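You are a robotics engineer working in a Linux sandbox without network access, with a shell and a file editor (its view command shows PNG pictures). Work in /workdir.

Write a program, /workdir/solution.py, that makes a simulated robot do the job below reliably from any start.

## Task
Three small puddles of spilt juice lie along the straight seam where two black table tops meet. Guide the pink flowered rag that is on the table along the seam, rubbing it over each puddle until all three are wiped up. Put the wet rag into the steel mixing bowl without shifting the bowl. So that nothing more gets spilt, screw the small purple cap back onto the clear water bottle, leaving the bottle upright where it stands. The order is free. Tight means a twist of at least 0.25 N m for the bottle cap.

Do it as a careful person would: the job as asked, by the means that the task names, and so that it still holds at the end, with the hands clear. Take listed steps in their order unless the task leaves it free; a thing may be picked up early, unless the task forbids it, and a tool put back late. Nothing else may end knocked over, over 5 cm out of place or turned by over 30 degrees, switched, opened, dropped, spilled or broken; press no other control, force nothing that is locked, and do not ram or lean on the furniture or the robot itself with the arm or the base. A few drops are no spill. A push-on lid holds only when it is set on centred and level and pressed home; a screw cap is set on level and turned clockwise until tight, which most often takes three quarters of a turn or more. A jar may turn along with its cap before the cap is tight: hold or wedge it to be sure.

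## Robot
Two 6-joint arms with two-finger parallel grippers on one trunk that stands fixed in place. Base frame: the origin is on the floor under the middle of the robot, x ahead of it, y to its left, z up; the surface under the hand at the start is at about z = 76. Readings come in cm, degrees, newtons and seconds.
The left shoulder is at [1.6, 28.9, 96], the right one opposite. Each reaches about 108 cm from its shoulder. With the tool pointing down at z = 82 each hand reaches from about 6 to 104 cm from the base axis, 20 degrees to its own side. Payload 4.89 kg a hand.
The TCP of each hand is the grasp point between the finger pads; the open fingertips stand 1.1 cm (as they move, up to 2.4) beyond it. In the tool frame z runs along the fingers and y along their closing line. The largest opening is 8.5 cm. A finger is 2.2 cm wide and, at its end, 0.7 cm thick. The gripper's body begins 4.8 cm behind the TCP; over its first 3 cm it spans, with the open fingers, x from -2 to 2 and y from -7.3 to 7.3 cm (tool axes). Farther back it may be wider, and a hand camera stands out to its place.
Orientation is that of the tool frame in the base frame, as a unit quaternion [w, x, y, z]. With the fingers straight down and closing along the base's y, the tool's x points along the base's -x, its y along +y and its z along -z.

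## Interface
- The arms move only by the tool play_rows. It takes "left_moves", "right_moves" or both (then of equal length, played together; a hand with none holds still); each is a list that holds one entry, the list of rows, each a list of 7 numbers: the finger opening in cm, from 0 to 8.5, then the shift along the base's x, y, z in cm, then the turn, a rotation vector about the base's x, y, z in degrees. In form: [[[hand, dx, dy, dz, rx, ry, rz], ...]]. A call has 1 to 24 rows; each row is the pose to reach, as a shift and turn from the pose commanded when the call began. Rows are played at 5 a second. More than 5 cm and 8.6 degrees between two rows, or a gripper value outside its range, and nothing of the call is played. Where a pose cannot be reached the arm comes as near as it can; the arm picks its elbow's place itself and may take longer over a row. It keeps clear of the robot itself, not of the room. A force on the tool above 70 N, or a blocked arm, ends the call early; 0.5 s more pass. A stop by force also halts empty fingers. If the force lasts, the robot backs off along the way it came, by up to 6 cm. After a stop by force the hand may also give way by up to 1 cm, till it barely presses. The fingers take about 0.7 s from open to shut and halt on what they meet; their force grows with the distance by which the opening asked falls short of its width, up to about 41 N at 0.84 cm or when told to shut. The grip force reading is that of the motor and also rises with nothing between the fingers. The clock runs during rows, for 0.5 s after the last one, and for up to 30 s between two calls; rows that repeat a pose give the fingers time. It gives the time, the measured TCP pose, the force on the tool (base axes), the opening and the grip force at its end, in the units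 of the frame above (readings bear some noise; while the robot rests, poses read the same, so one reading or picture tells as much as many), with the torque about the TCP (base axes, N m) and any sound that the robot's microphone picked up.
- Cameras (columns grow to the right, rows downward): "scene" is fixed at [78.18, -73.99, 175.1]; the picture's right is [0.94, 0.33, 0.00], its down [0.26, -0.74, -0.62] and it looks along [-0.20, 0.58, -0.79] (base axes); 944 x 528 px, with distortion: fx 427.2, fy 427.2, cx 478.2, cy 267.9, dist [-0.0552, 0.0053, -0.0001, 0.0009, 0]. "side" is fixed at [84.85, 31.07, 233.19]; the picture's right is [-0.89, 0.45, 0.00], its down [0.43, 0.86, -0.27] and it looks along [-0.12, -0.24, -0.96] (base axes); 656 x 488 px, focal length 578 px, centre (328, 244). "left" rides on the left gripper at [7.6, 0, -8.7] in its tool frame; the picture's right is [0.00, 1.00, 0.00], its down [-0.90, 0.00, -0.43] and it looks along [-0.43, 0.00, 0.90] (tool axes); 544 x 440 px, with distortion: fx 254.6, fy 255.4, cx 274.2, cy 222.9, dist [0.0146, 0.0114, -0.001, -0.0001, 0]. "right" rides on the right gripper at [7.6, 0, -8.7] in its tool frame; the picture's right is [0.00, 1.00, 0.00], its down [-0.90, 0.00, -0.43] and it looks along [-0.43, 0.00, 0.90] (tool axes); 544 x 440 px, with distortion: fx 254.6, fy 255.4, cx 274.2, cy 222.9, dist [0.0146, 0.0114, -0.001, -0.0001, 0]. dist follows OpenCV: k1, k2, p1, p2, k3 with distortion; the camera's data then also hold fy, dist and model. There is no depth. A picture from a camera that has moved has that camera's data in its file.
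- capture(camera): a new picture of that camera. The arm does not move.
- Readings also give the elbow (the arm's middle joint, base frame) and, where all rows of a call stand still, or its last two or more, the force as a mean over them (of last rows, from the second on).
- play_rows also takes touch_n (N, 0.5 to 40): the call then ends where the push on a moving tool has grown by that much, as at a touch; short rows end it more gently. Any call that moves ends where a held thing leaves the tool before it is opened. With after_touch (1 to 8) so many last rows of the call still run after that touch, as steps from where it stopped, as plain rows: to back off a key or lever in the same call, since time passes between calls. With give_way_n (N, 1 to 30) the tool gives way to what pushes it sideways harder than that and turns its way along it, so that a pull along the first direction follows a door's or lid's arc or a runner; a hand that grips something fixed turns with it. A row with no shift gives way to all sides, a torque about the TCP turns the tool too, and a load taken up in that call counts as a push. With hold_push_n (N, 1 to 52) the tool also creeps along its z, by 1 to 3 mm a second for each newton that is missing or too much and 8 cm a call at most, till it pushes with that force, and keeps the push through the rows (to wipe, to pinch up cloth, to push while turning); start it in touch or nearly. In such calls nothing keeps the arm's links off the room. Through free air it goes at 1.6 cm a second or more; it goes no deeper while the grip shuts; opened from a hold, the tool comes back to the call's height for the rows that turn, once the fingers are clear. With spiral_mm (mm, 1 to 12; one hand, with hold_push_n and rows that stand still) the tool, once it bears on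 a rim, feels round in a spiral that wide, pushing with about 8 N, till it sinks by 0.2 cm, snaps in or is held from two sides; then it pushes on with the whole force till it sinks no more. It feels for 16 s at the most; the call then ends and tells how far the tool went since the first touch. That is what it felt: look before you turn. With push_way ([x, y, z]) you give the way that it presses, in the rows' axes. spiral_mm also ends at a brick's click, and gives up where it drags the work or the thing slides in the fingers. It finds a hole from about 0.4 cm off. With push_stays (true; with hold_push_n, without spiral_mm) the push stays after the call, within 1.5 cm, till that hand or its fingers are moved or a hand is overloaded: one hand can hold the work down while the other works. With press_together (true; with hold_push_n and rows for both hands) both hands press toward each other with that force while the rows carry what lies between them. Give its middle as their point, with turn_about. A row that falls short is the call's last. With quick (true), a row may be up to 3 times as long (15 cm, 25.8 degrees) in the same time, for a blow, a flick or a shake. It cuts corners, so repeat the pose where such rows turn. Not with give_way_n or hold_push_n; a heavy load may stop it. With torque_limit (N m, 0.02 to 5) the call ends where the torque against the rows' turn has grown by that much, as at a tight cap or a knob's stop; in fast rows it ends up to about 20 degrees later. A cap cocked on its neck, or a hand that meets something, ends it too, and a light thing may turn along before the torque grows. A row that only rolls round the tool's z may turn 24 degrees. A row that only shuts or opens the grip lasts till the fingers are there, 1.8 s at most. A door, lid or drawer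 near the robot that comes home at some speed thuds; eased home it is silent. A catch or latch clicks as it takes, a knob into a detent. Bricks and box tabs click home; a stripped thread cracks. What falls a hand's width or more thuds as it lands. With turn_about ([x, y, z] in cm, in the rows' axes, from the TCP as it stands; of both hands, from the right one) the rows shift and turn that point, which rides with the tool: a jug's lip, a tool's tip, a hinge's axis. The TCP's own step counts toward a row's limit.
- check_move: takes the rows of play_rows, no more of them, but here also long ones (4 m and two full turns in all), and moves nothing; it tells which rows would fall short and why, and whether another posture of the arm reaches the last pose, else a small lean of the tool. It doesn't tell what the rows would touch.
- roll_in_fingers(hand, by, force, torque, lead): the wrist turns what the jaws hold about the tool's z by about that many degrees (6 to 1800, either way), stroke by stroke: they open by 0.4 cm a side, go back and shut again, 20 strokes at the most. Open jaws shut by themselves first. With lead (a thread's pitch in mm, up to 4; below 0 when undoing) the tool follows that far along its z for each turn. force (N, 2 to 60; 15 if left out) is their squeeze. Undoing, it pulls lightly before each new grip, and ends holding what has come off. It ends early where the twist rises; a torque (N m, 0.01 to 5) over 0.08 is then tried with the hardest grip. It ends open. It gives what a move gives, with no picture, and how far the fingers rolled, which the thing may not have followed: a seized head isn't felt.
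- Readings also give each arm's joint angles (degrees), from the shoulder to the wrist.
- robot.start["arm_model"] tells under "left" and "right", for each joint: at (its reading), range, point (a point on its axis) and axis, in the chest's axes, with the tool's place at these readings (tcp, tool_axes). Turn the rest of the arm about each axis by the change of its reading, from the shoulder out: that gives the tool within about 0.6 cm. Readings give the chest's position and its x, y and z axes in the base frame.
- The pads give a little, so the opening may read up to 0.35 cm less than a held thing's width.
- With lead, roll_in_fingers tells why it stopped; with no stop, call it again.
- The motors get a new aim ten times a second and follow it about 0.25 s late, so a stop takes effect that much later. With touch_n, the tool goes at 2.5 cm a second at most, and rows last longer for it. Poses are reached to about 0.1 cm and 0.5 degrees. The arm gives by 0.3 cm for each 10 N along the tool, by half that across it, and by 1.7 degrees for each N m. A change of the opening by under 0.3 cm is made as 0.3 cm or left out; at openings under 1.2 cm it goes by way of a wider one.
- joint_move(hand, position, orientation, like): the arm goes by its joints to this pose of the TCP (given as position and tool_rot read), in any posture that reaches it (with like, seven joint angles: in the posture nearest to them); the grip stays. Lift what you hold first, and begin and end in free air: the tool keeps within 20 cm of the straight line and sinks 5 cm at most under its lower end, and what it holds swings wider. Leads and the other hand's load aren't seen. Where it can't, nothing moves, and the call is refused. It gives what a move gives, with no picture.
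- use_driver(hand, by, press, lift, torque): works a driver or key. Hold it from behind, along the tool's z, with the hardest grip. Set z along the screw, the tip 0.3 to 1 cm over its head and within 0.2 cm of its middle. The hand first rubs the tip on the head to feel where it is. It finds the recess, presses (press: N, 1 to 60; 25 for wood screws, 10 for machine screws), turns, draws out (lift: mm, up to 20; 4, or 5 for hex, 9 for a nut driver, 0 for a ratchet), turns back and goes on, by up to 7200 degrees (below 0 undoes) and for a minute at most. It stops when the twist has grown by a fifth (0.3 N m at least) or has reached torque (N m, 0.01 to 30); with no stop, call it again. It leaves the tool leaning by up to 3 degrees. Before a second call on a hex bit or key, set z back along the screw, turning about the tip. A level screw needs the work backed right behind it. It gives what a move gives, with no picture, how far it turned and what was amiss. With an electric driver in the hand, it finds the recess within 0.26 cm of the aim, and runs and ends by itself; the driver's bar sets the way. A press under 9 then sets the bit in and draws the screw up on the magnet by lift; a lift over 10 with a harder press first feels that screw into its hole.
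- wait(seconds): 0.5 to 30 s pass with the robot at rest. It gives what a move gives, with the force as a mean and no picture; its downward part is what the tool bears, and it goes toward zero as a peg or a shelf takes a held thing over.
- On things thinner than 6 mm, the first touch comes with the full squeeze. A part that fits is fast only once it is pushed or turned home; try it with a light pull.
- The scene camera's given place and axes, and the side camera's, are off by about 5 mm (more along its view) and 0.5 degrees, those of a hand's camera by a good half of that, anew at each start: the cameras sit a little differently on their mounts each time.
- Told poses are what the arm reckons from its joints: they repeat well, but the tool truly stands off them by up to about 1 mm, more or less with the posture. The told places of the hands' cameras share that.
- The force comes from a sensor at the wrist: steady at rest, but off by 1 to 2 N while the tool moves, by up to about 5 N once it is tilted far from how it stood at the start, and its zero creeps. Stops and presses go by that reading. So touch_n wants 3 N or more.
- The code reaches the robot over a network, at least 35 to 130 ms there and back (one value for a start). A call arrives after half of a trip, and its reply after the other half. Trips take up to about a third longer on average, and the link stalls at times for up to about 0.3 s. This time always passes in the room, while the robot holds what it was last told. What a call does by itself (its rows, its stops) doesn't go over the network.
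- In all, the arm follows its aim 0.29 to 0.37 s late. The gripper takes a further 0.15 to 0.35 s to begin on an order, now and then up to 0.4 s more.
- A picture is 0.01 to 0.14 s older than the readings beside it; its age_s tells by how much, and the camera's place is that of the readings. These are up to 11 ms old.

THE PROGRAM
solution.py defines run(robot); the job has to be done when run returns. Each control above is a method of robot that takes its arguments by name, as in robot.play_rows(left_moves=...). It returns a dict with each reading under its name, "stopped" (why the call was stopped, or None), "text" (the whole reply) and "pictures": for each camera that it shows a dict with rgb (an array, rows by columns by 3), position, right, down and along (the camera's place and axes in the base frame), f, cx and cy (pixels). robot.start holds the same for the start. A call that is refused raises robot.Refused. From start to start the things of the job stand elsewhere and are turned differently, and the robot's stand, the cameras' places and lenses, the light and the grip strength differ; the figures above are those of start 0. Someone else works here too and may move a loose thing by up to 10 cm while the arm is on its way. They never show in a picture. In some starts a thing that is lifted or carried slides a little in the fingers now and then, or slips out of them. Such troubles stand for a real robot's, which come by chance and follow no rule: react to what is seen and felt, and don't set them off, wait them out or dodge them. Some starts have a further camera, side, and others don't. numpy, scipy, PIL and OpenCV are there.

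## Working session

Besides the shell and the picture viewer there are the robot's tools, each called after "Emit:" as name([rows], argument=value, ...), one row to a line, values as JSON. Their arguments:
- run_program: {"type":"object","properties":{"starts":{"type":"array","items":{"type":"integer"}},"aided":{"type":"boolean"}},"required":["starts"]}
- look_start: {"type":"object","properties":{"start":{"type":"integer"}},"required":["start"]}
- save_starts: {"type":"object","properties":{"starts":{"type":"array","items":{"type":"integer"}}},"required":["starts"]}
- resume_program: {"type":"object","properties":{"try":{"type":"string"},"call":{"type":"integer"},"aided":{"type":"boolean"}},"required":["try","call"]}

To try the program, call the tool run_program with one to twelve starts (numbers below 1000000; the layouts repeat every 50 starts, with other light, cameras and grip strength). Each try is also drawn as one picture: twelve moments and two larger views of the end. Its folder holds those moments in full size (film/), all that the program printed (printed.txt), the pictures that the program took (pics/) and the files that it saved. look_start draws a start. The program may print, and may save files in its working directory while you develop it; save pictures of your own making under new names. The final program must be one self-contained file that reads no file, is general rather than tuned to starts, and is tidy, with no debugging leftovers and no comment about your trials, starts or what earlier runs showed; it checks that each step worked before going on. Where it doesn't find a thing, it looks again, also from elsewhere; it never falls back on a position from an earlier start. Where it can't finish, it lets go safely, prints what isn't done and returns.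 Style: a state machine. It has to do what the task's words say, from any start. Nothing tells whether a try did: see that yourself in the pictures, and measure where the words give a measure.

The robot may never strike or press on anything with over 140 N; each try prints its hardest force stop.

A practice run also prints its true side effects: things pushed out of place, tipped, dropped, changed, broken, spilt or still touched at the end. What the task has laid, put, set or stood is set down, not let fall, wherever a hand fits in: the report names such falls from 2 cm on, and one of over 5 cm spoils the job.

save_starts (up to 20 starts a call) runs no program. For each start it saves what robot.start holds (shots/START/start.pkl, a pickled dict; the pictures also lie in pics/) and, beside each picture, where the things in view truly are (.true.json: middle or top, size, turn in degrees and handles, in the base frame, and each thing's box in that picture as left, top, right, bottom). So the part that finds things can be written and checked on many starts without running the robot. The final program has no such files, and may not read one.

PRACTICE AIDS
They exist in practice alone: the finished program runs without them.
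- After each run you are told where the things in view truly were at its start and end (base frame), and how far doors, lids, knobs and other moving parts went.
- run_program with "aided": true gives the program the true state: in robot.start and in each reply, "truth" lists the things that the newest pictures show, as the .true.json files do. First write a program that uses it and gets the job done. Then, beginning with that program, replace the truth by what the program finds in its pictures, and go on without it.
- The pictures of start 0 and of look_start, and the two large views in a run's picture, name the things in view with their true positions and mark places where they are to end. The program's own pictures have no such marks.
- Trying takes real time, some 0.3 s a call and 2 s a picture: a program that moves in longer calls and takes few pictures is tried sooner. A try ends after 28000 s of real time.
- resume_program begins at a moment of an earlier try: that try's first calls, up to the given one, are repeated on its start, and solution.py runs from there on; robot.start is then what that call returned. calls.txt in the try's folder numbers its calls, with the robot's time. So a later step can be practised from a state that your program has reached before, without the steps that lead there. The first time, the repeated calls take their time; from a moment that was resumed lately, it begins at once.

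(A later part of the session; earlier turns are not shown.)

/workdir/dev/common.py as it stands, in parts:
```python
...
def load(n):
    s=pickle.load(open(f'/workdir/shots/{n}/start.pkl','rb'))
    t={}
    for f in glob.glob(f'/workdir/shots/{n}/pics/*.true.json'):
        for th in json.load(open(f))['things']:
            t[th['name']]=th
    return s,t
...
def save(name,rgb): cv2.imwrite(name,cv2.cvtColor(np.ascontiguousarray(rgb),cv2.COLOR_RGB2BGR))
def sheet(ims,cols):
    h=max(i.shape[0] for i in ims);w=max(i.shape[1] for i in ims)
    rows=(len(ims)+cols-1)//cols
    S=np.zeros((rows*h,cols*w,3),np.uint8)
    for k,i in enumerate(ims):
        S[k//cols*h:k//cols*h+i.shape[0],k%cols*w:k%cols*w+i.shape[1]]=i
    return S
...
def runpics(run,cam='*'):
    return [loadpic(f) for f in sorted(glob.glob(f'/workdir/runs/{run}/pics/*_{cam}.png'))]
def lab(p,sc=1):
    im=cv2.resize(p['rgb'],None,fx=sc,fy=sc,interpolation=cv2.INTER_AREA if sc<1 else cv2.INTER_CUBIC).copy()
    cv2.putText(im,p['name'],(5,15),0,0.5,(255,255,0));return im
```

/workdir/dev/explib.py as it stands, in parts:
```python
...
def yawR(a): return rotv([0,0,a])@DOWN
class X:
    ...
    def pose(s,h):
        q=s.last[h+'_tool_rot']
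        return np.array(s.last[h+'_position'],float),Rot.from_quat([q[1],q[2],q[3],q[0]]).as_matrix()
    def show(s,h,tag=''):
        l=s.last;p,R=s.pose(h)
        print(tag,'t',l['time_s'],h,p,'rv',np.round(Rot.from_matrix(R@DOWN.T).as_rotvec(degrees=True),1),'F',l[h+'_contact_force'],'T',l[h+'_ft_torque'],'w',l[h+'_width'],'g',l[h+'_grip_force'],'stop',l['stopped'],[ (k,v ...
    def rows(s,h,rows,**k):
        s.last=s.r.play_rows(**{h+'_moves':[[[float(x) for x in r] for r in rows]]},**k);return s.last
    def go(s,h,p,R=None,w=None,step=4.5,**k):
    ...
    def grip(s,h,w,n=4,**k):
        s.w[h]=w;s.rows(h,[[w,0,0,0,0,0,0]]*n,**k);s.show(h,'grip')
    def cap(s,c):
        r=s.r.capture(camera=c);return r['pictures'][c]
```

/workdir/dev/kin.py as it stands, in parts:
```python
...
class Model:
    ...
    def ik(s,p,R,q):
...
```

Emit:
resume_program(try="006_start1", call=88, aided=true)

```text
start 1: the program ran to its end; ended at 143 s after 31 calls; force stops 0; side effects: bottle is still touched; bottle/cap is still touched; picture: runs/007_start1/film.png
truly, at the start (base frame, cm): spare flowered rag middle [91.3, -42.1, 76.7], its own corners [[92.7, -27.9, 76.1], [85.5, -42.9, 76.2], [89.2, -55.9, 76.2], [94.5, -40.6, 78.5]], 41% lying open; steel mixing bowl middle [63.9, -5.5, 82.2], turned -90.0 degrees; water bottle middle [87.2, 41.1, 87.8], turned 38.0 degrees; bucket lid middle [55.6, 50.3, 103.8], turned 90.0 degrees; bottle cap middle [57.0, 22.0, 76.7], turned 90.0 degrees; red bucket middle [55.6, 50.3, 88.8], turned 90.0 degrees; birthday candle pack middle [76.7, 20.8, 76.9], turned 90.0 degrees
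truly, at the end (base frame, cm): spare flowered rag middle [91.3, -42.1, 76.7], its own corners [[92.7, -27.9, 76.1], [85.5, -42.9, 76.2], [89.2, -55.9, 76.2], [94.5, -40.6, 78.5]], 41% lying open; steel mixing bowl middle [63.9, -5.5, 82.2], turned -90.0 degrees; water bottle middle [87.0, 41.0, 87.7], turned -15.0 degrees; bottle cap middle [87.2, 40.9, 99.2], turned -119.0 degrees; decorating set carton middle [86.9, 59.8, 98.5], turned 90.0 degrees; carton lid middle [86.9, 59.6, 103.3], turned to -0.0 degrees (shut 0.0, open 115.0); glaze pail lid middle [94.2, 59.5, 93.6], turned 32.0 degrees; berry filling pail lid middle [75.3, 60.2, 93.6], turned 82.0 degrees; glaze pail middle [94.2, 59.5, 84.6], turned 32.0 degrees; glaze pail handle middle [95.6, 65.0, 88.2], turned to -0.0 degrees (shut 0.0, open 236.0); berry filling pail middle [75.3, 60.2, 84.6], turned 82.0 degrees; birthday candle pack middle [76.7, 20.8, 76.9], turned 90.0 degrees; bucket lid middle [55.6, 50.3, 103.8], turned 90.0 degrees; red bucket middle [55.6, 50.3, 88.8], turned 90.0 degrees; torn wrapper middle [82.1, 11.3, 76.0], its own corners [[84.1, 7.7, 76.0], [82.9, 15.4, 76.0], [80.1, 15.0, 76.1], [81.3, 7.3, 76.0]], 100% lying open; tape dispenser middle [101.9, 4.9, 81.1], turned 124.0 degrees
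truly, parts that move: carton lid turns from 0 (shut) to 115 (open) degrees: -0 at the start, -0 to -0 on the way, -0 at the end; glaze pail handle turns from 0 (shut) to 236 (open) degrees: -0 at the start, -0 to -0 on the way, -0 at the end
-0.8  -0.6 120.3] F [1.5, 0.7, 48.1] T [-0.05, 0.21, 0.01] w 3.0 g 29.5 stop None []
   TRUTH [('water bottle', [87.3, 41.0, 87.7], 32.0, 0), ('bottle cap', [87.4, 41.0, 99.2], -60.0, 0)]
turn t 130.8 left [87.36 41.03 99.16] rv [ -1.   -1.  114.6] F [1.7, 0.1, 46.0] T [-0.23, 0.12, 0.2] w 3.0 g 29.8 stop None []
   TRUTH [('water bottle', [87.4, 40.9, 87.7], 31.0, 0), ('bottle cap', [87.4, 40.9, 99.2], -65.0, 0)]
turn t 132.2 left [87.28 40.98 99.13] rv [ -0.9  -0.8 108.5] F [0.8, -1.0, 47.5] T [-0.21, 0.2, 0.12] w 3.03 g 29.8 stop None []
   TRUTH [('water bottle', [87.3, 40.9, 87.7], 28.0, 0), ('bottle cap', [87.3, 40.9, 99.2], -71.0, 0)]
turn t 133.5 left [87.36 41.05 99.03] rv [ -1.1  -0.7 102.9] F [1.3, -1.2, 46.6] T [-0.21, 0.16, 0.23] w 3.03 g 29.2 stop None []
   TRUTH [('water bottle', [87.3, 40.9, 87.7], 26.0, 1), ('bottle cap', [87.4, 41.0, 99.2], -75.0, 0)]
turn t 134.9 left [87.35 40.98 99.02] rv [-1.  -0.8 96.9] F [1.0, -1.7, 48.8] T [-0.16, 0.33, 0.22] w 3.07 g 29.7 stop None []
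   TRUTH [('water bottle', [87.3, 40.8, 87.7], 20.0, 1), ('bottle cap', [87.4, 40.9, 99.2], -81.0, 1)]
turn t 136.2 left [87.33 40.92 99.01] rv [-0.5 -0.5 90.6] F [0.5, -1.9, 49.0] T [-0.13, 0.23, 0.24] w 3.03 g 29.6 stop None []
   TRUTH [('water bottle', [87.2, 40.8, 87.7], 15.0, 1), ('bottle cap', [87.4, 40.8, 99.2], -88.0, 1)]
turn t 137.6 left [87.31 40.94 98.99] rv [-0.4 -0.9 84.6] F [-0.6, -2.8, 48.6] T [-0.19, 0.33, 0.21] w 3.03 g 30.1 stop None []
   TRUTH [('water bottle', [87.1, 40.8, 87.7], 9.0, 1), ('bottle cap', [87.3, 40.8, 99.2], -95.0, 1)]
turn t 138.9 left [87.26 40.96 98.97] rv [-0.5 -0.7 78.7] F [-1.4, -2.2, 48.1] T [-0.02, 0.37, 0.21] w 3.03 g 29.7 stop None []
   TRUTH [('water bottle', [87.1, 40.8, 87.7], 3.0, 1), ('bottle cap', [87.3, 40.9, 99.2], -100.0, 1)]
turn t 140.3 left [87.23 41.   98.96] rv [-0.5 -0.7 72.8] F [-1.0, -1.9, 46.1] T [-0.02, 0.47, 0.19] w 3.03 g 30.3 stop None []
   TRUTH [('water bottle', [87.0, 40.9, 87.7], -3.0, 1), ('bottle cap', [87.2, 40.9, 99.2], -106.0, 1)]
turn t 141.7 left [87.22 41.   98.96] rv [-0.1 -0.8 66.7] F [-1.8, -1.4, 49.6] T [0.11, 0.54, 0.24] w 3.03 g 29.7 stop None []
   TRUTH [('water bottle', [87.0, 41.0, 87.7], -9.0, 1), ('bottle cap', [87.2, 40.9, 99.2], -112.0, 1)]
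turn t 143.0 left [87.2  41.   98.96] rv [-0.2 -1.1 60.7] F [-1.5, -0.2, 48.3] T [-0.06, 0.41, 0.28] w 3.03 g 29.9 stop None []
   TRUTH [('water bottle', [87.0, 41.0, 87.7], -15.0, 1), ('bottle cap', [87.2, 40.9, 99.2], -119.0, 1)]
```

```bash
cd /workdir; head -14 runs/007_start1/printed.txt | cut -c1-170; cd dev; python3 -c "
from common import *
P=runpics('007_start1','left')
print([p['name'] for p in P])
save('a.png',sheet([lab(p)[150:400,130:420].repeat(2,0).repeat(2,1) for p in (P[-11],P[-6],P[-1])],3))
"
```

```text
 t 109.0 left [ 87.25  41.08 100.29] rv [-0.2  0.1 59.7] F [-0.2, -0.6, 0.6] T [0.06, -0.04, 0.01] w 3.96 g 0.0 stop None []
go t 111.3 left [ 87.16  41.1  100.92] rv [-1.000e-01  3.000e-01  1.198e+02] F [-0.1, -0.4, -0.1] T [0.05, -0.04, 0.0] w 3.96 g 0.1 stop None []
go t 112.2 left [ 87.28  41.06 100.9 ] rv [4.000e-01 1.000e-01 1.203e+02] F [0.4, -0.4, 0.3] T [0.06, 0.03, 0.01] w 3.96 g 0.0 stop None []
grip t 114.3 left [ 87.27  41.06 100.9 ] rv [4.000e-01 1.000e-01 1.203e+02] F [0.4, -0.6, 0.4] T [0.07, 0.05, 0.0] w 3.03 g 29.8 stop None []
grip t 116.6 left [ 87.21  41.03 100.89] rv [  0.3   0.  120.3] F [0.0, -0.6, 9.6] T [0.08, 0.1, 0.0] w 3.03 g 29.6 stop None []
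grip t 118.9 left [ 87.19  41.02 100.88] rv [ 0.000e+00 -1.000e-01  1.203e+02] F [-0.2, -0.1, 19.5] T [0.02, 0.15, 0.01] w 3.03 g 29.9 stop None []
grip t 121.2 left [ 87.22  41.01 100.87] rv [ -0.3  -0.4 120.3] F [-0.6, 0.0, 29.6] T [0.02, 0.23, 0.01] w 3.03 g 29.9 stop None []
grip t 123.5 left [ 87.26  41.02 100.73] rv [ -0.6  -0.6 120.3] F [-1.0, -0.4, 37.6] T [-0.03, 0.13, 0.0] w 3.03 g 29.1 stop None []
grip t 125.8 left [87.32 41.07 99.31] rv [ -0.7  -0.6 120.3] F [1.0, 0.5, 41.8] T [-0.03, 0.08, 0.02] w 3.0 g 29.8 stop None []
grip t 129.5 left [87.29 41.04 99.27] rv [ -0.8  -0.6 120.3] F [1.5, 0.7, 48.1] T [-0.05, 0.21, 0.01] w 3.0 g 29.5 stop None []
   TRUTH [('water bottle', [87.3, 41.0, 87.7], 32.0, 0), ('bottle cap', [87.4, 41.0, 99.2], -60.0, 0)]
turn t 130.8 left [87.36 41.03 99.16] rv [ -1.   -1.  114.6] F [1.7, 0.1, 46.0] T [-0.23, 0.12, 0.2] w 3.0 g 29.8 stop None []
   TRUTH [('water bottle', [87.4, 40.9, 87.7], 31.0, 0), ('bottle cap', [87.4, 40.9, 99.2], -65.0, 0)]
turn t 132.2 left [87.28 40.98 99.13] rv [ -0.9  -0.8 108.5] F [0.8, -1.0, 47.5] T [-0.21, 0.2, 0.12] w 3.03 g 29.8 stop None []
['120_left', '123_left', '125_left', '127_left', '129_left', '131_left', '133_left', '136_left', '138_left', '140_left', '142_left']
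```

View /workdir/dev/a.png

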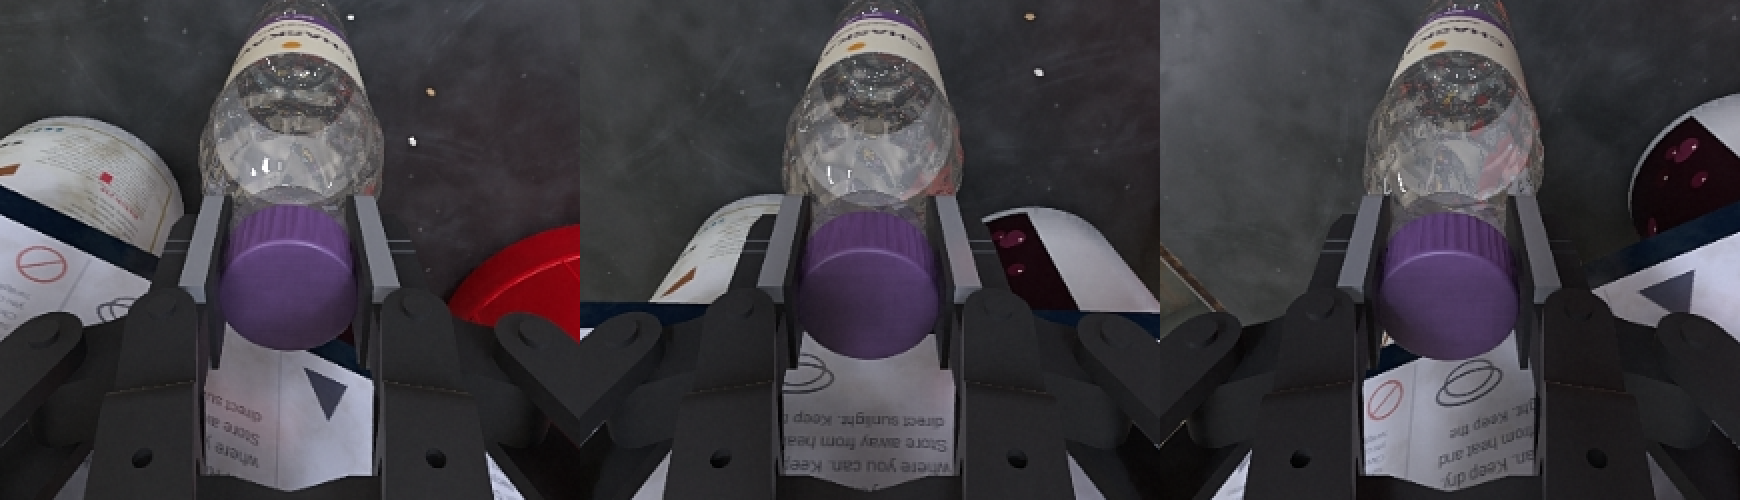

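```bash
cd /workdir/dev && cat > e3.py <<'EOF'
def tr(robot):
    print('   TRUTH',[(t['name'],t['centre'],t['yaw'],t['tilt']) for t in robot.capture(camera='left')['truth'] if 'bottle' in t['name']])
def to(x,p,R,w):
    x.go('left',p,R,w=w);x.go('left',p,R,w=w)
def run(robot):
    x=X(robot);x.w['left']=3.9
    x.rows('left',[[3.9,0,0,1.0,0,0,0]])
    c=[87.22,41.05]
    for f in (10,20,28):
        to(x,c+[100.8],yawR(120),3.9)
        x.grip('left',0)
        x.grip('left',0,n=8,hold_push_n=f)
        for j in range(5):
            x.rows('left',[[0,0,0,0,0,0,-2*(i+1)] for i in range(3)],hold_push_n=f,torque_limit=0.6);x.show('left','turn')
        tr(robot)
        x.grip('left',0,n=8,hold_push_n=2)
        x.grip('left',3.9)
    to(x,c+[100.8],yawR(90),3.9)
    x.last=robot.wait(seconds=2);print(x.last['left_mean force'])
    x.grip('left',0)
    x.go('left',c+[102.3])
    x.last=robot.wait(seconds=2);print('lifted',x.last['left_mean force']);tr(robot)
    x.go('left',c+[100.8],step=.3)
    x.grip('left',3.9)
    for f in (30,40,52):
        to(x,c+[103],yawR(120),3.9 if f==30 else 1.5)
        x.grip('left',1.5)
        x.go('left',c+[101.5],touch_n=4,step=.2)
        x.grip('left',1.5,n=15,hold_push_n=f)
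        for j in range(6):
            x.rows('left',[[1.5,0,0,0,0,0,-2*(i+1)] for i in range(3)],hold_push_n=f,torque_limit=0.6);x.show('left','top turn')
        tr(robot)
        x.grip('left',1.5,n=10,hold_push_n=2)
EOF
cat explib.py e3.py > ../solution.py; python3 -c "
from common import *
from kin import *
s,t=load(1);M=Model(s,'right')
for dx,dy in ((-5,-5),(0,0),(5,5)):
  for back in (0,5,10,15,20,25):
    b=np.array([87.2+dx,41.1+dy,88]);d=b-[6,-42,88];d/=np.linalg.norm(d);p=b-back*d
    best=9e9
    for az in (30,45,60):
      for el in (0,-20):
        z=np.array([np.cos(np.radians(az))*np.cos(np.radians(el)),np.sin(np.radians(az))*np.cos(np.radians(el)),np.sin(np.radians(el))])
        y=np.cross([0,0,1],z);y/=np.linalg.norm(y);y=-y;R=np.c_[np.cross(y,z),y,z]
        for q0 in ([45,60,50,200,90,180],[45,60,50,200,-90,0],[45,60,50,20,90,0],[45,60,50,20,-90,0],[45,60,50,200,90,0]):
            q,e=M.ik(p,R,q0);best=min(best,e)
    print(dx,dy,back,round(best,2))
"
```

```text
-5 -5 0 3.13
-5 -5 5 0.0
-5 -5 10 0.0
-5 -5 15 0.0
-5 -5 20 0.0
-5 -5 25 0.0
0 0 0 8.46
0 0 5 6.0
0 0 10 0.0
0 0 15 0.0
0 0 20 0.0
0 0 25 0.0
5 5 0 33.05
5 5 5 11.78
5 5 10 5.84
5 5 15 1.14
5 5 20 0.0
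5 5 25 0.0
```

Emit:
resume_program(try="006_start1", call=88, aided=true)

```text
start 1: the program ran to its end; ended at 239 s after 85 calls; force stops 0; side effects: bottle/cap is still touched; picture: runs/008_start1/film.png
truly, at the start (base frame, cm): spare flowered rag middle [91.3, -42.1, 76.7], its own corners [[92.7, -27.9, 76.1], [85.5, -42.9, 76.2], [89.2, -55.9, 76.2], [94.5, -40.6, 78.5]], 41% lying open; steel mixing bowl middle [63.9, -5.5, 82.2], turned -90.0 degrees; water bottle middle [87.2, 41.1, 87.8], turned 38.0 degrees; bucket lid middle [55.6, 50.3, 103.8], turned 90.0 degrees; bottle cap middle [57.0, 22.0, 76.7], turned 90.0 degrees; red bucket middle [55.6, 50.3, 88.8], turned 90.0 degrees; birthday candle pack middle [76.7, 20.8, 76.9], turned 90.0 degrees
truly, at the end (base frame, cm): spare flowered rag middle [91.3, -42.1, 76.7], its own corners [[92.7, -27.9, 76.1], [85.5, -42.9, 76.2], [89.2, -55.9, 76.2], [94.5, -40.6, 78.5]], 41% lying open; steel mixing bowl middle [63.9, -5.5, 82.2], turned -90.0 degrees; water bottle middle [88.0, 40.8, 87.8], turned -77.0 degrees; bottle cap middle [87.9, 40.8, 99.2], turned 107.0 degrees; carton lid middle [86.9, 59.6, 103.3], turned to -0.0 degrees (shut 0.0, open 115.0); decorating set carton middle [86.9, 59.8, 98.5], turned 90.0 degrees; glaze pail lid middle [94.2, 59.5, 93.6], turned 32.0 degrees; berry filling pail lid middle [75.3, 60.2, 93.6], turned 82.0 degrees; glaze pail middle [94.2, 59.5, 84.6], turned 32.0 degrees; glaze pail handle middle [95.6, 65.0, 88.2], turned to -0.0 degrees (shut 0.0, open 236.0); berry filling pail middle [75.3, 60.2, 84.6], turned 82.0 degrees; bucket lid middle [55.6, 50.3, 103.8], turned 90.0 degrees; birthday candle pack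 middle [76.7, 20.8, 76.9], turned 90.0 degrees; red bucket middle [55.6, 50.3, 88.8], turned 90.0 degrees; torn wrapper middle [82.1, 11.3, 76.0], its own corners [[84.1, 7.7, 76.0], [82.9, 15.4, 76.0], [80.1, 15.0, 76.1], [81.3, 7.3, 76.0]], 100% lying open; tape dispenser middle [101.9, 4.9, 81.1], turned 124.0 degrees
truly, parts that move: carton lid turns from 0 (shut) to 115 (open) degrees: -0 at the start, -0 to -0 on the way, -0 at the end; glaze pail handle turns from 0 (shut) to 236 (open) degrees: -0 at the start, -0 to -0 on the way, -0 at the end
0.1] T [-0.11, 0.09, 0.29] w 1.33 g 3.9 stop None []
top turn t 214.3 left [ 87.21  40.98 102.2 ] rv [-0.6 -1.1 84.5] F [0.8, -0.6, 40.1] T [-0.06, 0.15, 0.31] w 1.33 g 3.7 stop None []
   TRUTH [('water bottle', [87.4, 40.9, 87.8], -43.0, 0), ('bottle cap', [87.4, 40.9, 99.1], 141.0, 1)]
grip t 217.4 left [ 87.15  41.02 102.29] rv [ 0.1 -0.1 83.8] F [0.4, -0.6, 1.1] T [0.07, 0.02, 0.01] w 1.48 g 0.1 stop stopped in row 10 (left hand): the held thing left the tool; the commanded pose is now the measured one []
go t 219.1 left [ 87.26  41.09 103.05] rv [ 1.0e-01 -1.0e-01  1.2e+02] F [0.5, 0.0, 0.9] T [0.0, 0.06, 0.0] w 1.48 g 0.2 stop None []
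go t 219.9 left [ 87.2   40.98 102.94] rv [ 1.000e-01 -3.000e-01  1.199e+02] F [0.0, -0.3, 0.7] T [0.04, -0.02, 0.0] w 1.48 g 0.0 stop None []
grip t 221.4 left [ 87.19  40.99 102.94] rv [ 1.000e-01 -3.000e-01  1.199e+02] F [-0.1, -0.2, 0.7] T [0.02, -0.05, -0.01] w 1.48 g 0.0 stop None []
go t 223.4 left [ 87.23  41.03 102.28] rv [ 1.000e-01 -1.000e-01  1.199e+02] F [0.6, -0.6, 2.1] T [0.02, 0.08, 0.02] w 1.48 g 0.1 stop stopped in row 7 (left hand): the force on the tool changed by as much as was asked; the commanded pose now lies on the row's line, as far along as the tool got []
grip t 228.0 left [ 87.26  40.88 102.18] rv [ -1.4  -1.2 120. ] F [-1.0, -2.9, 52.2] T [0.04, 0.1, -0.1] w 1.07 g 3.9 stop None []
top turn t 229.9 left [ 87.21  40.99 102.16] rv [ -1.5  -1.4 114.2] F [-3.2, -0.5, 54.1] T [0.12, 0.18, 0.15] w 1.29 g 4.6 stop None []
top turn t 231.2 left [ 87.2   41.06 102.17] rv [ -1.2  -1.5 108.6] F [-2.5, 1.4, 51.8] T [0.09, 0.05, 0.2] w 1.29 g 4.5 stop None []
top turn t 232.7 left [ 87.2   41.1  102.16] rv [ -1.3  -1.8 102.5] F [-0.2, 1.9, 51.0] T [0.21, -0.14, 0.17] w 1.26 g 3.4 stop None []
top turn t 234.0 left [ 87.27  41.13 102.17] rv [-1.4 -1.8 96.6] F [1.2, 2.8, 51.1] T [0.11, -0.2, 0.27] w 1.26 g 3.6 stop None []
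top turn t 235.3 left [ 87.35  41.11 102.16] rv [-1.4 -1.8 90.6] F [1.8, 2.7, 52.3] T [0.01, -0.23, 0.3] w 1.26 g 3.5 stop None []
top turn t 236.6 left [ 87.39  41.07 102.16] rv [-1.3 -1.9 84.6] F [2.3, 1.9, 53.0] T [-0.08, -0.21, 0.31] w 1.26 g 3.6 stop None []
   TRUTH [('water bottle', [88.0, 40.9, 87.8], -75.0, 0), ('bottle cap', [88.0, 40.8, 99.1], 107.0, 0)]
grip t 238.7 left [ 87.18  41.03 102.32] rv [-0.1 -0.1 84. ] F [0.7, 0.0, 0.8] T [0.03, 0.06, 0.01] w 1.48 g 0.5 stop stopped in row 8 (left hand): the held thing left the tool; the commanded pose is now the measured one []
```

```bash
cd /workdir; cut -c1-150 runs/008_start1/printed.txt | grep -v '^go'
```

```text
grip t 114.3 left [ 87.18  41.06 100.83] rv [  0.   -0.3 120. ] F [0.0, 0.0, 1.0] T [-0.02, 0.0, 0.0] w 3.03 g 29.8 stop None []
grip t 116.6 left [ 87.18  41.05 100.82] rv [-1.0e-01 -6.0e-01  1.2e+02] F [-0.6, 0.1, 11.3] T [-0.02, 0.06, 0.0] w 3.03 g 30.2 stop None []
turn t 117.9 left [ 87.19  41.06 100.81] rv [ -0.3  -0.4 114.1] F [-0.4, -0.1, 9.5] T [0.05, 0.1, 0.04] w 3.03 g 29.7 stop None []
turn t 119.2 left [ 87.19  41.03 100.81] rv [-1.000e-01 -4.000e-01  1.078e+02] F [-0.4, 1.0, 10.7] T [0.0, 0.04, 0.05] w 3.03 g 29.2 stop None []
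turn t 120.5 left [ 87.22  41.02 100.81] rv [  0.   -0.3 102.1] F [0.5, 0.4, 9.3] T [0.09, 0.07, 0.04] w 3.03 g 29.6 stop None []
turn t 121.8 left [ 87.21  41.06 100.8 ] rv [ 0.  -0.4 96.1] F [0.3, -0.1, 11.5] T [0.01, 0.02, 0.03] w 3.03 g 29.6 stop None []
turn t 123.1 left [ 87.2   41.05 100.8 ] rv [-0.4 -0.5 89.8] F [0.6, 0.4, 10.7] T [-0.02, 0.05, 0.04] w 3.03 g 29.9 stop None []
   TRUTH [('water bottle', [87.3, 40.9, 87.8], 31.0, 0), ('bottle cap', [87.2, 40.9, 99.2], -89.0, 0)]
grip t 125.4 left [ 87.2   40.96 100.8 ] rv [ 0.  -0.3 89.8] F [0.7, -0.3, 1.0] T [0.16, 0.02, 0.02] w 3.03 g 29.4 stop None []
grip t 127.1 left [ 87.21  40.96 100.8 ] rv [ 0.  -0.3 89.8] F [0.2, -0.8, 0.3] T [0.12, 0.03, 0.01] w 3.96 g 0.2 stop None []
grip t 131.6 left [ 87.18  41.08 100.85] rv [4.0e-01 1.0e-01 1.2e+02] F [0.1, -0.3, -0.1] T [0.06, 0.0, 0.01] w 3.07 g 29.7 stop None []
grip t 133.9 left [ 87.16  41.06 100.83] rv [-1.0e-01 -1.0e-01  1.2e+02] F [-0.6, -0.4, 20.3] T [0.04, 0.16, 0.01] w 3.07 g 30.3 stop None []
turn t 135.2 left [ 87.21  41.05 100.83] rv [ 1.000e-01 -3.000e-01  1.142e+02] F [-0.8, 0.4, 19.5] T [-0.13, 0.17, 0.04] w 3.07 g 30.2 stop None []
turn t 136.5 left [ 87.17  41.06 100.82] rv [-1.000e-01 -4.000e-01  1.083e+02] F [-1.1, 0.0, 18.9] T [-0.06, 0.16, 0.05] w 3.07 g 30.1 stop None []
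turn t 137.8 left [ 87.2   41.07 100.81] rv [  0.   -0.3 102. ] F [-0.3, 0.1, 19.2] T [-0.08, 0.13, 0.04] w 3.07 g 30.1 stop None []
turn t 139.1 left [ 87.22  41.06 100.81] rv [ 0.1 -0.4 96.2] F [-0.6, -0.1, 20.2] T [-0.09, 0.11, 0.05] w 3.07 g 30.0 stop None []
turn t 140.4 left [ 87.25  41.08 100.8 ] rv [-0.1 -0.5 90.1] F [-0.3, 0.1, 18.0] T [-0.05, 0.25, 0.03] w 3.07 g 29.4 stop None []
   TRUTH [('water bottle', [87.3, 40.9, 87.8], 31.0, 0), ('bottle cap', [87.3, 40.9, 99.2], -119.0, 1)]
grip t 142.7 left [ 87.21  41.07 100.82] rv [ 0.1 -0.3 90. ] F [0.6, -0.1, 2.2] T [-0.02, 0.13, 0.0] w 3.07 g 29.6 stop None []
grip t 144.6 left [ 87.2   41.1  100.71] rv [ 0.1 -0.3 90. ] F [0.2, -0.1, 0.2] T [0.01, 0.01, 0.0] w 3.96 g 0.1 stop None []
grip t 149.2 left [ 87.23  41.02 100.79] rv [1.0e-01 1.0e-01 1.2e+02] F [0.4, -0.2, 0.8] T [0.02, 0.08, 0.01] w 3.07 g 29.5 stop None []
grip t 151.5 left [ 87.27  41.01 100.76] rv [ -0.6  -0.3 120. ] F [-1.4, 0.2, 28.5] T [-0.11, 0.22, 0.01] w 3.07 g 30.1 stop None []
turn t 152.8 left [ 87.28  41.06 100.74] rv [ -0.7  -0.3 113.9] F [-1.2, -0.5, 28.2] T [0.06, 0.08, 0.04] w 3.07 g 29.9 stop None []
turn t 154.1 left [ 87.27  41.07 100.73] rv [ -0.9  -0.7 108.2] F [-1.4, -0.5, 28.2] T [0.02, 0.04, 0.07] w 3.07 g 29.7 stop None []
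turn t 155.4 left [ 87.27  41.09 100.72] rv [ -0.8  -0.5 102.2] F [-0.6, -0.3, 27.6] T [-0.07, 0.03, 0.15] w 3.07 g 29.9 stop None []
turn t 156.8 left [ 87.25  41.09 100.71] rv [-0.8 -0.6 96.3] F [0.1, -0.2, 26.9] T [0.03, -0.03, 0.17] w 3.07 g 30.0 stop None []
turn t 158.1 left [ 87.32  41.11 100.7 ] rv [-0.8 -0.5 90.2] F [-0.3, 0.2, 27.8] T [-0.1, -0.04, 0.22] w 3.07 g 29.8 stop None []
   TRUTH [('water bottle', [87.4, 41.0, 87.8], 22.0, 0), ('bottle cap', [87.4, 41.0, 99.1], -148.0, 0)]
grip t 160.4 left [ 87.32  41.11 100.72] rv [-0.5 -0.1 89.8] F [1.2, -0.1, 2.8] T [-0.02, -0.23, 0.02] w 3.07 g 29.7 stop None []
grip t 162.3 left [ 87.26  40.99 100.6 ] rv [ 0.1  0.1 89.8] F [-0.5, 0.2, 0.5] T [-0.03, -0.08, 0.01] w 3.89 g 0.0 stop None []
[-0.08, -0.03, 0.51]
grip t 168.8 left [ 87.25  41.02 100.79] rv [-0.5 -0.1 90.3] F [0.1, -0.3, 1.0] T [0.05, -0.01, 0.01] w 3.07 g 30.0 stop None []
lifted [0.38, -0.4, 0.12]
   TRUTH [('water bottle', [87.2, 41.0, 89.3], 21.0, 0), ('bottle cap', [87.2, 41.0, 100.7], -149.0, 0)]
grip t 176.1 left [ 87.22  41.06 100.8 ] rv [-0.5 -0.1 90.3] F [0.0, 0.3, 0.5] T [-0.03, 0.0, 0.0] w 3.89 g 0.0 stop None []
grip t 180.3 left [ 87.26  41.1  103.07] rv [ 0.000e+00 -1.000e-01  1.197e+02] F [0.2, -0.5, -0.1] T [0.06, 0.01, -0.01] w 1.48 g 0.1 stop None []
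grip t 186.0 left [ 87.22  41.08 102.22] rv [ -0.7  -0.7 119.8] F [-0.7, 0.1, 29.1] T [0.0, 0.07, -0.01] w 1.55 g 2.2 stop None []
top turn t 187.4 left [ 87.29  41.1  102.21] rv [ -0.4  -0.5 114.2] F [-1.1, -0.3, 29.9] T [0.04, 0.02, 0.22] w 1.55 g 1.5 stop None []
top turn t 188.7 left [ 87.3   41.06 102.2 ] rv [ -0.4  -0.7 108.4] F [-0.9, -0.2, 31.3] T [0.04, -0.02, 0.23] w 1.55 g 2.4 stop None []
top turn t 190.0 left [ 87.28  41.05 102.21] rv [ -0.4  -0.7 102.3] F [0.2, -0.5, 29.5] T [0.02, 0.04, 0.23] w 1.55 g 2.8 stop None []
top turn t 191.3 left [ 87.29  41.06 102.21] rv [-0.3 -0.5 96.3] F [0.1, -0.2, 29.4] T [-0.04, 0.1, 0.21] w 1.55 g 1.9 stop None []
top turn t 192.6 left [ 87.3   41.08 102.21] rv [-0.3 -0.4 90.6] F [-0.5, 0.1, 29.8] T [-0.03, 0.04, 0.22] w 1.55 g 2.0 stop None []
top turn t 193.9 left [ 87.27  41.1  102.21] rv [-0.4 -0.5 84.3] F [-0.2, -0.7, 29.4] T [0.01, -0.03, 0.23] w 1.55 g 1.6 stop None []
   TRUTH [('water bottle', [87.3, 41.0, 87.8], -12.0, 0), ('bottle cap', [87.3, 41.0, 99.1], 176.0, 0)]
grip t 196.6 left [ 87.27  41.08 102.3 ] rv [ 0.1  0.1 84. ] F [0.9, 0.1, 1.4] T [-0.03, 0.08, 0.0] w 1.48 g 0.5 stop None []
grip t 200.8 left [ 87.19  41.05 103.06] rv [-1.000e-01  0.000e+00  1.203e+02] F [0.1, 0.3, -0.2] T [-0.04, 0.0, 0.0] w 1.48 g 0.0 stop None []
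grip t 206.4 left [ 87.21  41.01 102.2 ] rv [ -0.6  -1.  119.9] F [-2.0, -0.4, 41.9] T [-0.13, 0.19, 0.02] w 1.37 g 5.0 stop None []
top turn t 207.7 left [ 87.19  41.03 102.2 ] rv [ -0.7  -1.  114.3] F [-1.3, -0.2, 40.2] T [0.02, 0.21, 0.29] w 1.37 g 5.4 stop None []
top turn t 209.0 left [ 87.22  41.04 102.2 ] rv [ -0.7  -1.1 108.5] F [-0.8, 0.3, 40.1] T [-0.04, 0.13, 0.29] w 1.37 g 5.2 stop None []
top turn t 210.3 left [ 87.26  41.04 102.2 ] rv [ -0.7  -1.2 102.7] F [-0.4, 0.3, 40.4] T [-0.07, 0.09, 0.27] w 1.33 g 4.1 stop None []
top turn t 211.6 left [ 87.26  41.03 102.2 ] rv [-0.5 -1.2 96.6] F [0.1, -0.2, 40.8] T [-0.06, 0.11, 0.3] w 1.33 g 4.5 stop None []
top turn t 212.9 left [ 87.25  41.   102.2 ] rv [-0.6 -1.  90.6] F [-0.1, 0.0, 40.1] T [-0.11, 0.09, 0.29] w 1.33 g 3.9 stop None []
top turn t 214.3 left [ 87.21  40.98 102.2 ] rv [-0.6 -1.1 84.5] F [0.8, -0.6, 40.1] T [-0.06, 0.15, 0.31] w 1.33 g 3.7 stop None []
   TRUTH [('water bottle', [87.4, 40.9, 87.8], -43.0, 0), ('bottle cap', [87.4, 40.9, 99.1], 141.0, 1)]
grip t 217.4 left [ 87.15  41.02 102.29] rv [ 0.1 -0.1 83.8] F [0.4, -0.6, 1.1] T [0.07, 0.02, 0.01] w 1.48 g 0.1 stop stopped in row 10 (left hand): 
grip t 221.4 left [ 87.19  40.99 102.94] rv [ 1.000e-01 -3.000e-01  1.199e+02] F [-0.1, -0.2, 0.7] T [0.02, -0.05, -0.01] w 1.48 g 0.0 stop None []
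grip t 228.0 left [ 87.26  40.88 102.18] rv [ -1.4  -1.2 120. ] F [-1.0, -2.9, 52.2] T [0.04, 0.1, -0.1] w 1.07 g 3.9 stop None []
top turn t 229.9 left [ 87.21  40.99 102.16] rv [ -1.5  -1.4 114.2] F [-3.2, -0.5, 54.1] T [0.12, 0.18, 0.15] w 1.29 g 4.6 stop None []
top turn t 231.2 left [ 87.2   41.06 102.17] rv [ -1.2  -1.5 108.6] F [-2.5, 1.4, 51.8] T [0.09, 0.05, 0.2] w 1.29 g 4.5 stop None []
top turn t 232.7 left [ 87.2   41.1  102.16] rv [ -1.3  -1.8 102.5] F [-0.2, 1.9, 51.0] T [0.21, -0.14, 0.17] w 1.26 g 3.4 stop None []
top turn t 234.0 left [ 87.27  41.13 102.17] rv [-1.4 -1.8 96.6] F [1.2, 2.8, 51.1] T [0.11, -0.2, 0.27] w 1.26 g 3.6 stop None []
top turn t 235.3 left [ 87.35  41.11 102.16] rv [-1.4 -1.8 90.6] F [1.8, 2.7, 52.3] T [0.01, -0.23, 0.3] w 1.26 g 3.5 stop None []
top turn t 236.6 left [ 87.39  41.07 102.16] rv [-1.3 -1.9 84.6] F [2.3, 1.9, 53.0] T [-0.08, -0.21, 0.31] w 1.26 g 3.6 stop None []
   TRUTH [('water bottle', [88.0, 40.9, 87.8], -75.0, 0), ('bottle cap', [88.0, 40.8, 99.1], 107.0, 0)]
grip t 238.7 left [ 87.18  41.03 102.32] rv [-0.1 -0.1 84. ] F [0.7, 0.0, 0.8] T [0.03, 0.06, 0.01] w 1.48 g 0.5 stop stopped in row 8 (left hand): th
```

```bash
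cd /workdir/dev && awk '$2>70 && $2<78' ../runs/006_start1/calls.txt | tr '\n' ';'; cat > e4.py <<'EOF'
def tr(robot):
    T={t['name']:t for t in robot.capture(camera='left')['truth']}
    print('   TRUTH',[(n,t['centre'],t['yaw'],t['tilt']) for n,t in T.items() if 'bottle' in n]);return T
def to(x,p,R,w):
    x.go('left',p,R,w=w);x.go('left',p,R,w=w)
def run(robot):
    x=X(robot);x.w['left']=0
    b=np.array([87.22,41.07])
    for off in ((.1,0),(0,.15),(-.2,0),(0,-.25),(.3,0),(0,-.4),(-.5,0),(0.7,0)):
        print('OFFSET',off)
        to(x,list(b+off)+[102.5],yawR(120),0)
        x.go('left',list(b+off)+[100.6],touch_n=3,step=.1)
        x.grip('left',0,n=8,hold_push_n=5)
        tr(robot)
        x.rows('left',[[0,0,0,.3*(i+1),0,0,0] for i in range(6)])
        T=tr(robot)
        if T['water bottle']['tilt']>5: break
        b=np.array(T['water bottle']['centre'][:2])
EOF
cat explib.py e4.py > ../solution.py
```

```text
62 72.8 s play_rows;63 72.9 s capture;64 74.4 s play_rows;65 74.4 s capture;66 77.2 s play_rows;67 77.3 s capture;68 77.3 s capture;
```

Emit:
resume_program(try="006_start1", call=65, aided=true)

```text
start 1: the program ran to its end; ended at 142 s after 56 calls; force stops 0; side effects: bottle/cap is still touched; picture: runs/009_start1/film.png
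truly, at the start (base frame, cm): spare flowered rag middle [91.3, -42.1, 76.7], its own corners [[92.7, -27.9, 76.1], [85.5, -42.9, 76.2], [89.2, -55.9, 76.2], [94.5, -40.6, 78.5]], 41% lying open; steel mixing bowl middle [63.9, -5.5, 82.2], turned -90.0 degrees; water bottle middle [87.2, 41.1, 87.8], turned 38.0 degrees; bucket lid middle [55.6, 50.3, 103.8], turned 90.0 degrees; bottle cap middle [57.0, 22.0, 76.7], turned 90.0 degrees; red bucket middle [55.6, 50.3, 88.8], turned 90.0 degrees; birthday candle pack middle [76.7, 20.8, 76.9], turned 90.0 degrees
truly, at the end (base frame, cm): spare flowered rag middle [91.3, -42.1, 76.7], its own corners [[92.7, -27.9, 76.1], [85.5, -42.9, 76.2], [89.2, -55.9, 76.2], [94.5, -40.6, 78.5]], 41% lying open; steel mixing bowl middle [63.9, -5.5, 82.2], turned -90.0 degrees; water bottle middle [87.2, 41.1, 87.8], turned 38.0 degrees; bottle cap middle [87.9, 41.1, 101.8], turned 120.0 degrees; carton lid middle [86.9, 59.6, 103.3], turned to -0.0 degrees (shut 0.0, open 115.0); decorating set carton middle [86.9, 59.8, 98.5], turned 90.0 degrees; glaze pail lid middle [94.2, 59.5, 93.6], turned 32.0 degrees; berry filling pail lid middle [75.3, 60.2, 93.6], turned 82.0 degrees; glaze pail middle [94.2, 59.5, 84.6], turned 32.0 degrees; glaze pail handle middle [95.6, 65.0, 88.2], turned to -0.0 degrees (shut 0.0, open 236.0); berry filling pail middle [75.3, 60.2, 84.6], turned 82.0 degrees; bucket lid middle [55.6, 50.3, 103.8], turned 90.0 degrees; birthday candle pack middle [76.7, 20.8, 76.9], turned 90.0 degrees; red bucket middle [55.6, 50.3, 88.8], turned 90.0 degrees; torn wrapper middle [82.1, 11.3, 76.0], its own corners [[84.1, 7.7, 76.0], [82.9, 15.4, 76.0], [80.1, 15.0, 76.1], [81.3, 7.3, 76.0]], 100%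 lying open
truly, parts that move: carton lid turns from 0 (shut) to 115 (open) degrees: -0 at the start, -0 to -0 on the way, -0 at the end; glaze pail handle turns from 0 (shut) to 236 (open) degrees: -0 at the start, -0 to -0 on the way, -0 at the end
03 g 29.4 stop None []
go t 121.2 left [ 87.2   40.73 101.97] rv [  0.    0.  119.8] F [0.4, 0.0, 1.7] T [0.0, 0.04, 0.02] w 3.03 g 29.6 stop stopped in row 9 (left hand): the force on the tool changed by as much as was asked; the commanded pose now lies on the row's line, as far along as the tool got []
grip t 123.5 left [ 87.2   40.73 101.96] rv [ 0.000e+00 -1.000e-01  1.198e+02] F [0.1, 0.0, 4.8] T [0.04, 0.02, 0.01] w 3.03 g 30.1 stop None []
   TRUTH [('water bottle', [87.2, 41.1, 87.8], 38.0, 0), ('bottle cap', [87.2, 40.8, 100.2], 120.0, 0)]
   TRUTH [('water bottle', [87.2, 41.1, 87.8], 38.0, 0), ('bottle cap', [87.2, 40.8, 101.7], 120.0, 0)]
OFFSET (-0.5, 0)
go t 126.4 left [ 86.71  41.04 102.57] rv [0.000e+00 1.000e-01 1.199e+02] F [-0.2, -0.2, 0.7] T [0.03, -0.05, 0.03] w 3.03 g 29.7 stop None []
go t 127.3 left [ 86.67  41.06 102.47] rv [  0.   -0.6 120.4] F [0.0, 0.3, 0.7] T [-0.06, -0.02, 0.01] w 3.03 g 29.5 stop None []
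go t 129.6 left [ 86.64  41.15 101.97] rv [  0.   -0.6 120.4] F [-0.1, -0.7, 1.4] T [0.05, -0.03, 0.01] w 3.03 g 30.3 stop stopped in row 9 (left hand): the force on the tool changed by as much as was asked; the commanded pose now lies on the row's line, as far along as the tool got []
grip t 131.9 left [ 86.64  41.13 101.95] rv [-1.000e-01 -4.000e-01  1.204e+02] F [-0.1, -0.6, 4.6] T [0.0, -0.03, 0.02] w 3.03 g 30.0 stop None []
   TRUTH [('water bottle', [87.2, 41.1, 87.8], 38.0, 0), ('bottle cap', [86.7, 41.2, 100.2], 120.0, 1)]
   TRUTH [('water bottle', [87.2, 41.1, 87.8], 38.0, 0), ('bottle cap', [86.7, 41.2, 101.7], 120.0, 0)]
OFFSET (0.7, 0)
go t 134.8 left [ 87.94  41.11 102.57] rv [0.000e+00 1.000e-01 1.199e+02] F [0.6, -0.1, 0.7] T [0.02, 0.08, 0.0] w 3.03 g 30.2 stop None []
go t 135.7 left [ 87.91  41.11 102.51] rv [  0.    0.  119.9] F [0.2, 0.1, 0.9] T [-0.01, 0.01, 0.01] w 3.03 g 29.9 stop None []
go t 138.0 left [ 87.9   41.08 101.96] rv [  0.    0.  119.9] F [0.2, -0.8, 1.8] T [0.14, 0.01, 0.01] w 3.03 g 29.8 stop stopped in row 9 (left hand): the force on the tool changed by as much as was asked; the commanded pose now lies on the row's line, as far along as the tool got []
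grip t 140.3 left [ 87.89  41.08 101.95] rv [  0.    0.  119.9] F [0.2, -0.4, 6.5] T [0.08, 0.07, 0.02] w 3.03 g 29.7 stop None []
   TRUTH [('water bottle', [87.2, 41.1, 87.8], 38.0, 0), ('bottle cap', [87.9, 41.1, 100.2], 120.0, 0)]
   TRUTH [('water bottle', [87.2, 41.1, 87.8], 38.0, 0), ('bottle cap', [87.9, 41.1, 101.8], 120.0, 0)]
```

```bash
cd /workdir; cut -c1-130 runs/009_start1/printed.txt | grep -v 'stop None \[\]$' | grep -v ' 102\.[3-6]'
```

```text
OFFSET (0.1, 0)
go t 78.9 left [ 87.3   41.12 101.95] rv [  0.    0.  120.4] F [0.1, 0.1, 0.5] T [-0.01, -0.01, 0.01] w 3.03 g 29.8 stop stopped i
grip t 81.2 left [ 87.3   41.11 101.93] rv [-1.000e-01  0.000e+00  1.204e+02] F [0.2, 0.2, 5.1] T [-0.05, 0.06, 0.01] w 3.03 g 29.
   TRUTH [('water bottle', [87.2, 41.0, 87.8], 38.0, 0), ('bottle cap', [87.3, 41.1, 100.2], 120.0, 0)]
   TRUTH [('water bottle', [87.2, 41.1, 87.8], 38.0, 0), ('bottle cap', [87.3, 41.1, 101.7], 120.0, 0)]
OFFSET (0, 0.15)
go t 87.4 left [ 87.23  41.23 101.97] rv [  0.    0.  119.9] F [0.3, 0.5, 1.3] T [-0.07, 0.04, 0.01] w 3.03 g 29.6 stop stopped in
   TRUTH [('water bottle', [87.2, 41.0, 87.8], 38.0, 0), ('bottle cap', [87.2, 41.2, 100.2], 120.0, 0)]
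   TRUTH [('water bottle', [87.2, 41.1, 87.8], 38.0, 0), ('bottle cap', [87.2, 41.2, 101.7], 120.0, 0)]
OFFSET (-0.2, 0)
go t 95.8 left [ 87.01  41.05 101.95] rv [  0.    0.  119.9] F [0.1, 0.3, 0.8] T [-0.05, 0.0, 0.01] w 3.03 g 30.3 stop stopped in 
grip t 98.1 left [ 87.03  41.05 101.93] rv [-4.000e-01 -1.000e-01  1.199e+02] F [-0.1, 0.1, 6.1] T [-0.03, -0.06, 0.01] w 3.03 g 2
   TRUTH [('water bottle', [87.2, 41.1, 87.8], 38.0, 0), ('bottle cap', [87.0, 41.1, 100.2], 120.0, 0)]
   TRUTH [('water bottle', [87.2, 41.1, 87.8], 38.0, 0), ('bottle cap', [87.0, 41.1, 101.8], 120.0, 0)]
OFFSET (0, -0.25)
go t 104.1 left [ 87.22  40.86 101.98] rv [1.000e-01 1.000e-01 1.198e+02] F [0.3, 0.6, 1.6] T [-0.09, 0.02, 0.0] w 3.03 g 30.2 sto
grip t 106.4 left [ 87.22  40.86 101.97] rv [ 0.000e+00 -1.000e-01  1.198e+02] F [-0.1, 0.3, 4.8] T [0.0, -0.01, 0.01] w 3.03 g 30
   TRUTH [('water bottle', [87.2, 41.1, 87.8], 38.0, 0), ('bottle cap', [87.2, 40.9, 100.2], 120.0, 0)]
   TRUTH [('water bottle', [87.2, 41.1, 87.8], 38.0, 0), ('bottle cap', [87.2, 40.9, 101.8], 120.0, 0)]
OFFSET (0.3, 0)
go t 112.5 left [ 87.45  41.12 101.98] rv [0.000e+00 1.000e-01 1.204e+02] F [-0.2, -0.4, 1.2] T [0.05, -0.04, 0.02] w 3.03 g 29.8 
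grip t 114.8 left [ 87.45  41.11 101.97] rv [  0.    0.  120.3] F [-0.3, 0.0, 4.9] T [0.02, -0.02, 0.01] w 3.03 g 29.8 stop None [
   TRUTH [('water bottle', [87.2, 41.0, 87.8], 38.0, 0), ('bottle cap', [87.4, 41.1, 100.2], 120.0, 0)]
   TRUTH [('water bottle', [87.2, 41.1, 87.8], 38.0, 0), ('bottle cap', [87.5, 41.1, 101.8], 120.0, 0)]
OFFSET (0, -0.4)
go t 121.2 left [ 87.2   40.73 101.97] rv [  0.    0.  119.8] F [0.4, 0.0, 1.7] T [0.0, 0.04, 0.02] w 3.03 g 29.6 stop stopped in 
grip t 123.5 left [ 87.2   40.73 101.96] rv [ 0.000e+00 -1.000e-01  1.198e+02] F [0.1, 0.0, 4.8] T [0.04, 0.02, 0.01] w 3.03 g 30.
   TRUTH [('water bottle', [87.2, 41.1, 87.8], 38.0, 0), ('bottle cap', [87.2, 40.8, 100.2], 120.0, 0)]
   TRUTH [('water bottle', [87.2, 41.1, 87.8], 38.0, 0), ('bottle cap', [87.2, 40.8, 101.7], 120.0, 0)]
OFFSET (-0.5, 0)
go t 129.6 left [ 86.64  41.15 101.97] rv [  0.   -0.6 120.4] F [-0.1, -0.7, 1.4] T [0.05, -0.03, 0.01] w 3.03 g 30.3 stop stopped
grip t 131.9 left [ 86.64  41.13 101.95] rv [-1.000e-01 -4.000e-01  1.204e+02] F [-0.1, -0.6, 4.6] T [0.0, -0.03, 0.02] w 3.03 g 3
   TRUTH [('water bottle', [87.2, 41.1, 87.8], 38.0, 0), ('bottle cap', [86.7, 41.2, 100.2], 120.0, 1)]
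   TRUTH [('water bottle', [87.2, 41.1, 87.8], 38.0, 0), ('bottle cap', [86.7, 41.2, 101.7], 120.0, 0)]
OFFSET (0.7, 0)
go t 138.0 left [ 87.9   41.08 101.96] rv [  0.    0.  119.9] F [0.2, -0.8, 1.8] T [0.14, 0.01, 0.01] w 3.03 g 29.8 stop stopped i
   TRUTH [('water bottle', [87.2, 41.1, 87.8], 38.0, 0), ('bottle cap', [87.9, 41.1, 100.2], 120.0, 0)]
   TRUTH [('water bottle', [87.2, 41.1, 87.8], 38.0, 0), ('bottle cap', [87.9, 41.1, 101.8], 120.0, 0)]
```

```bash
cd /workdir/dev && cat > e5.py <<'EOF'
def run(robot):
    x=X(robot);x.w['right']=0
    def look():
        x.go('right',[72,-35.5,100]);x.go('right',[60,-27,108],yawR(90));x.cap('right')
    def wipe(offs,f):
        x.go('right',[76,-35.5+offs[0],92]);x.go('right',[76,-35.5+offs[0],80])
        x.go('right',[76,-35.5+offs[0],76],touch_n=4,step=1)
        for i,o in enumerate(offs):
            x.go('right',[76 if i%2==0 else 43,-35.5+o,x.pose('right')[0][2]],step=1.5,hold_push_n=f)
            x.go('right',[43 if i%2==0 else 76,-35.5+o,x.pose('right')[0][2]],step=1.5,hold_push_n=f)
    look()
    robot.wait(seconds=20);x.cap('right')
    wipe([0,0],8);look()
    wipe([-2,2],8);look()
    wipe([-3.5,3.5],8);look()
    wipe([-1,1],12);look()
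    x.go('right',[63.9,-5.5,110]);x.cap('right');x.cap('scene')
    x.go('right',[63.9,-5.5,84],step=2);x.cap('right');x.cap('scene')
    x.grip('right',5);x.cap('right')
    x.go('right',[63.9,-5.5,105],step=2);x.cap('right');x.cap('scene')
    x.go('right',[60,-27,108],yawR(90));x.cap('right')
EOF
cat explib.py e5.py > ../solution.py
```

```text
(no output)
```

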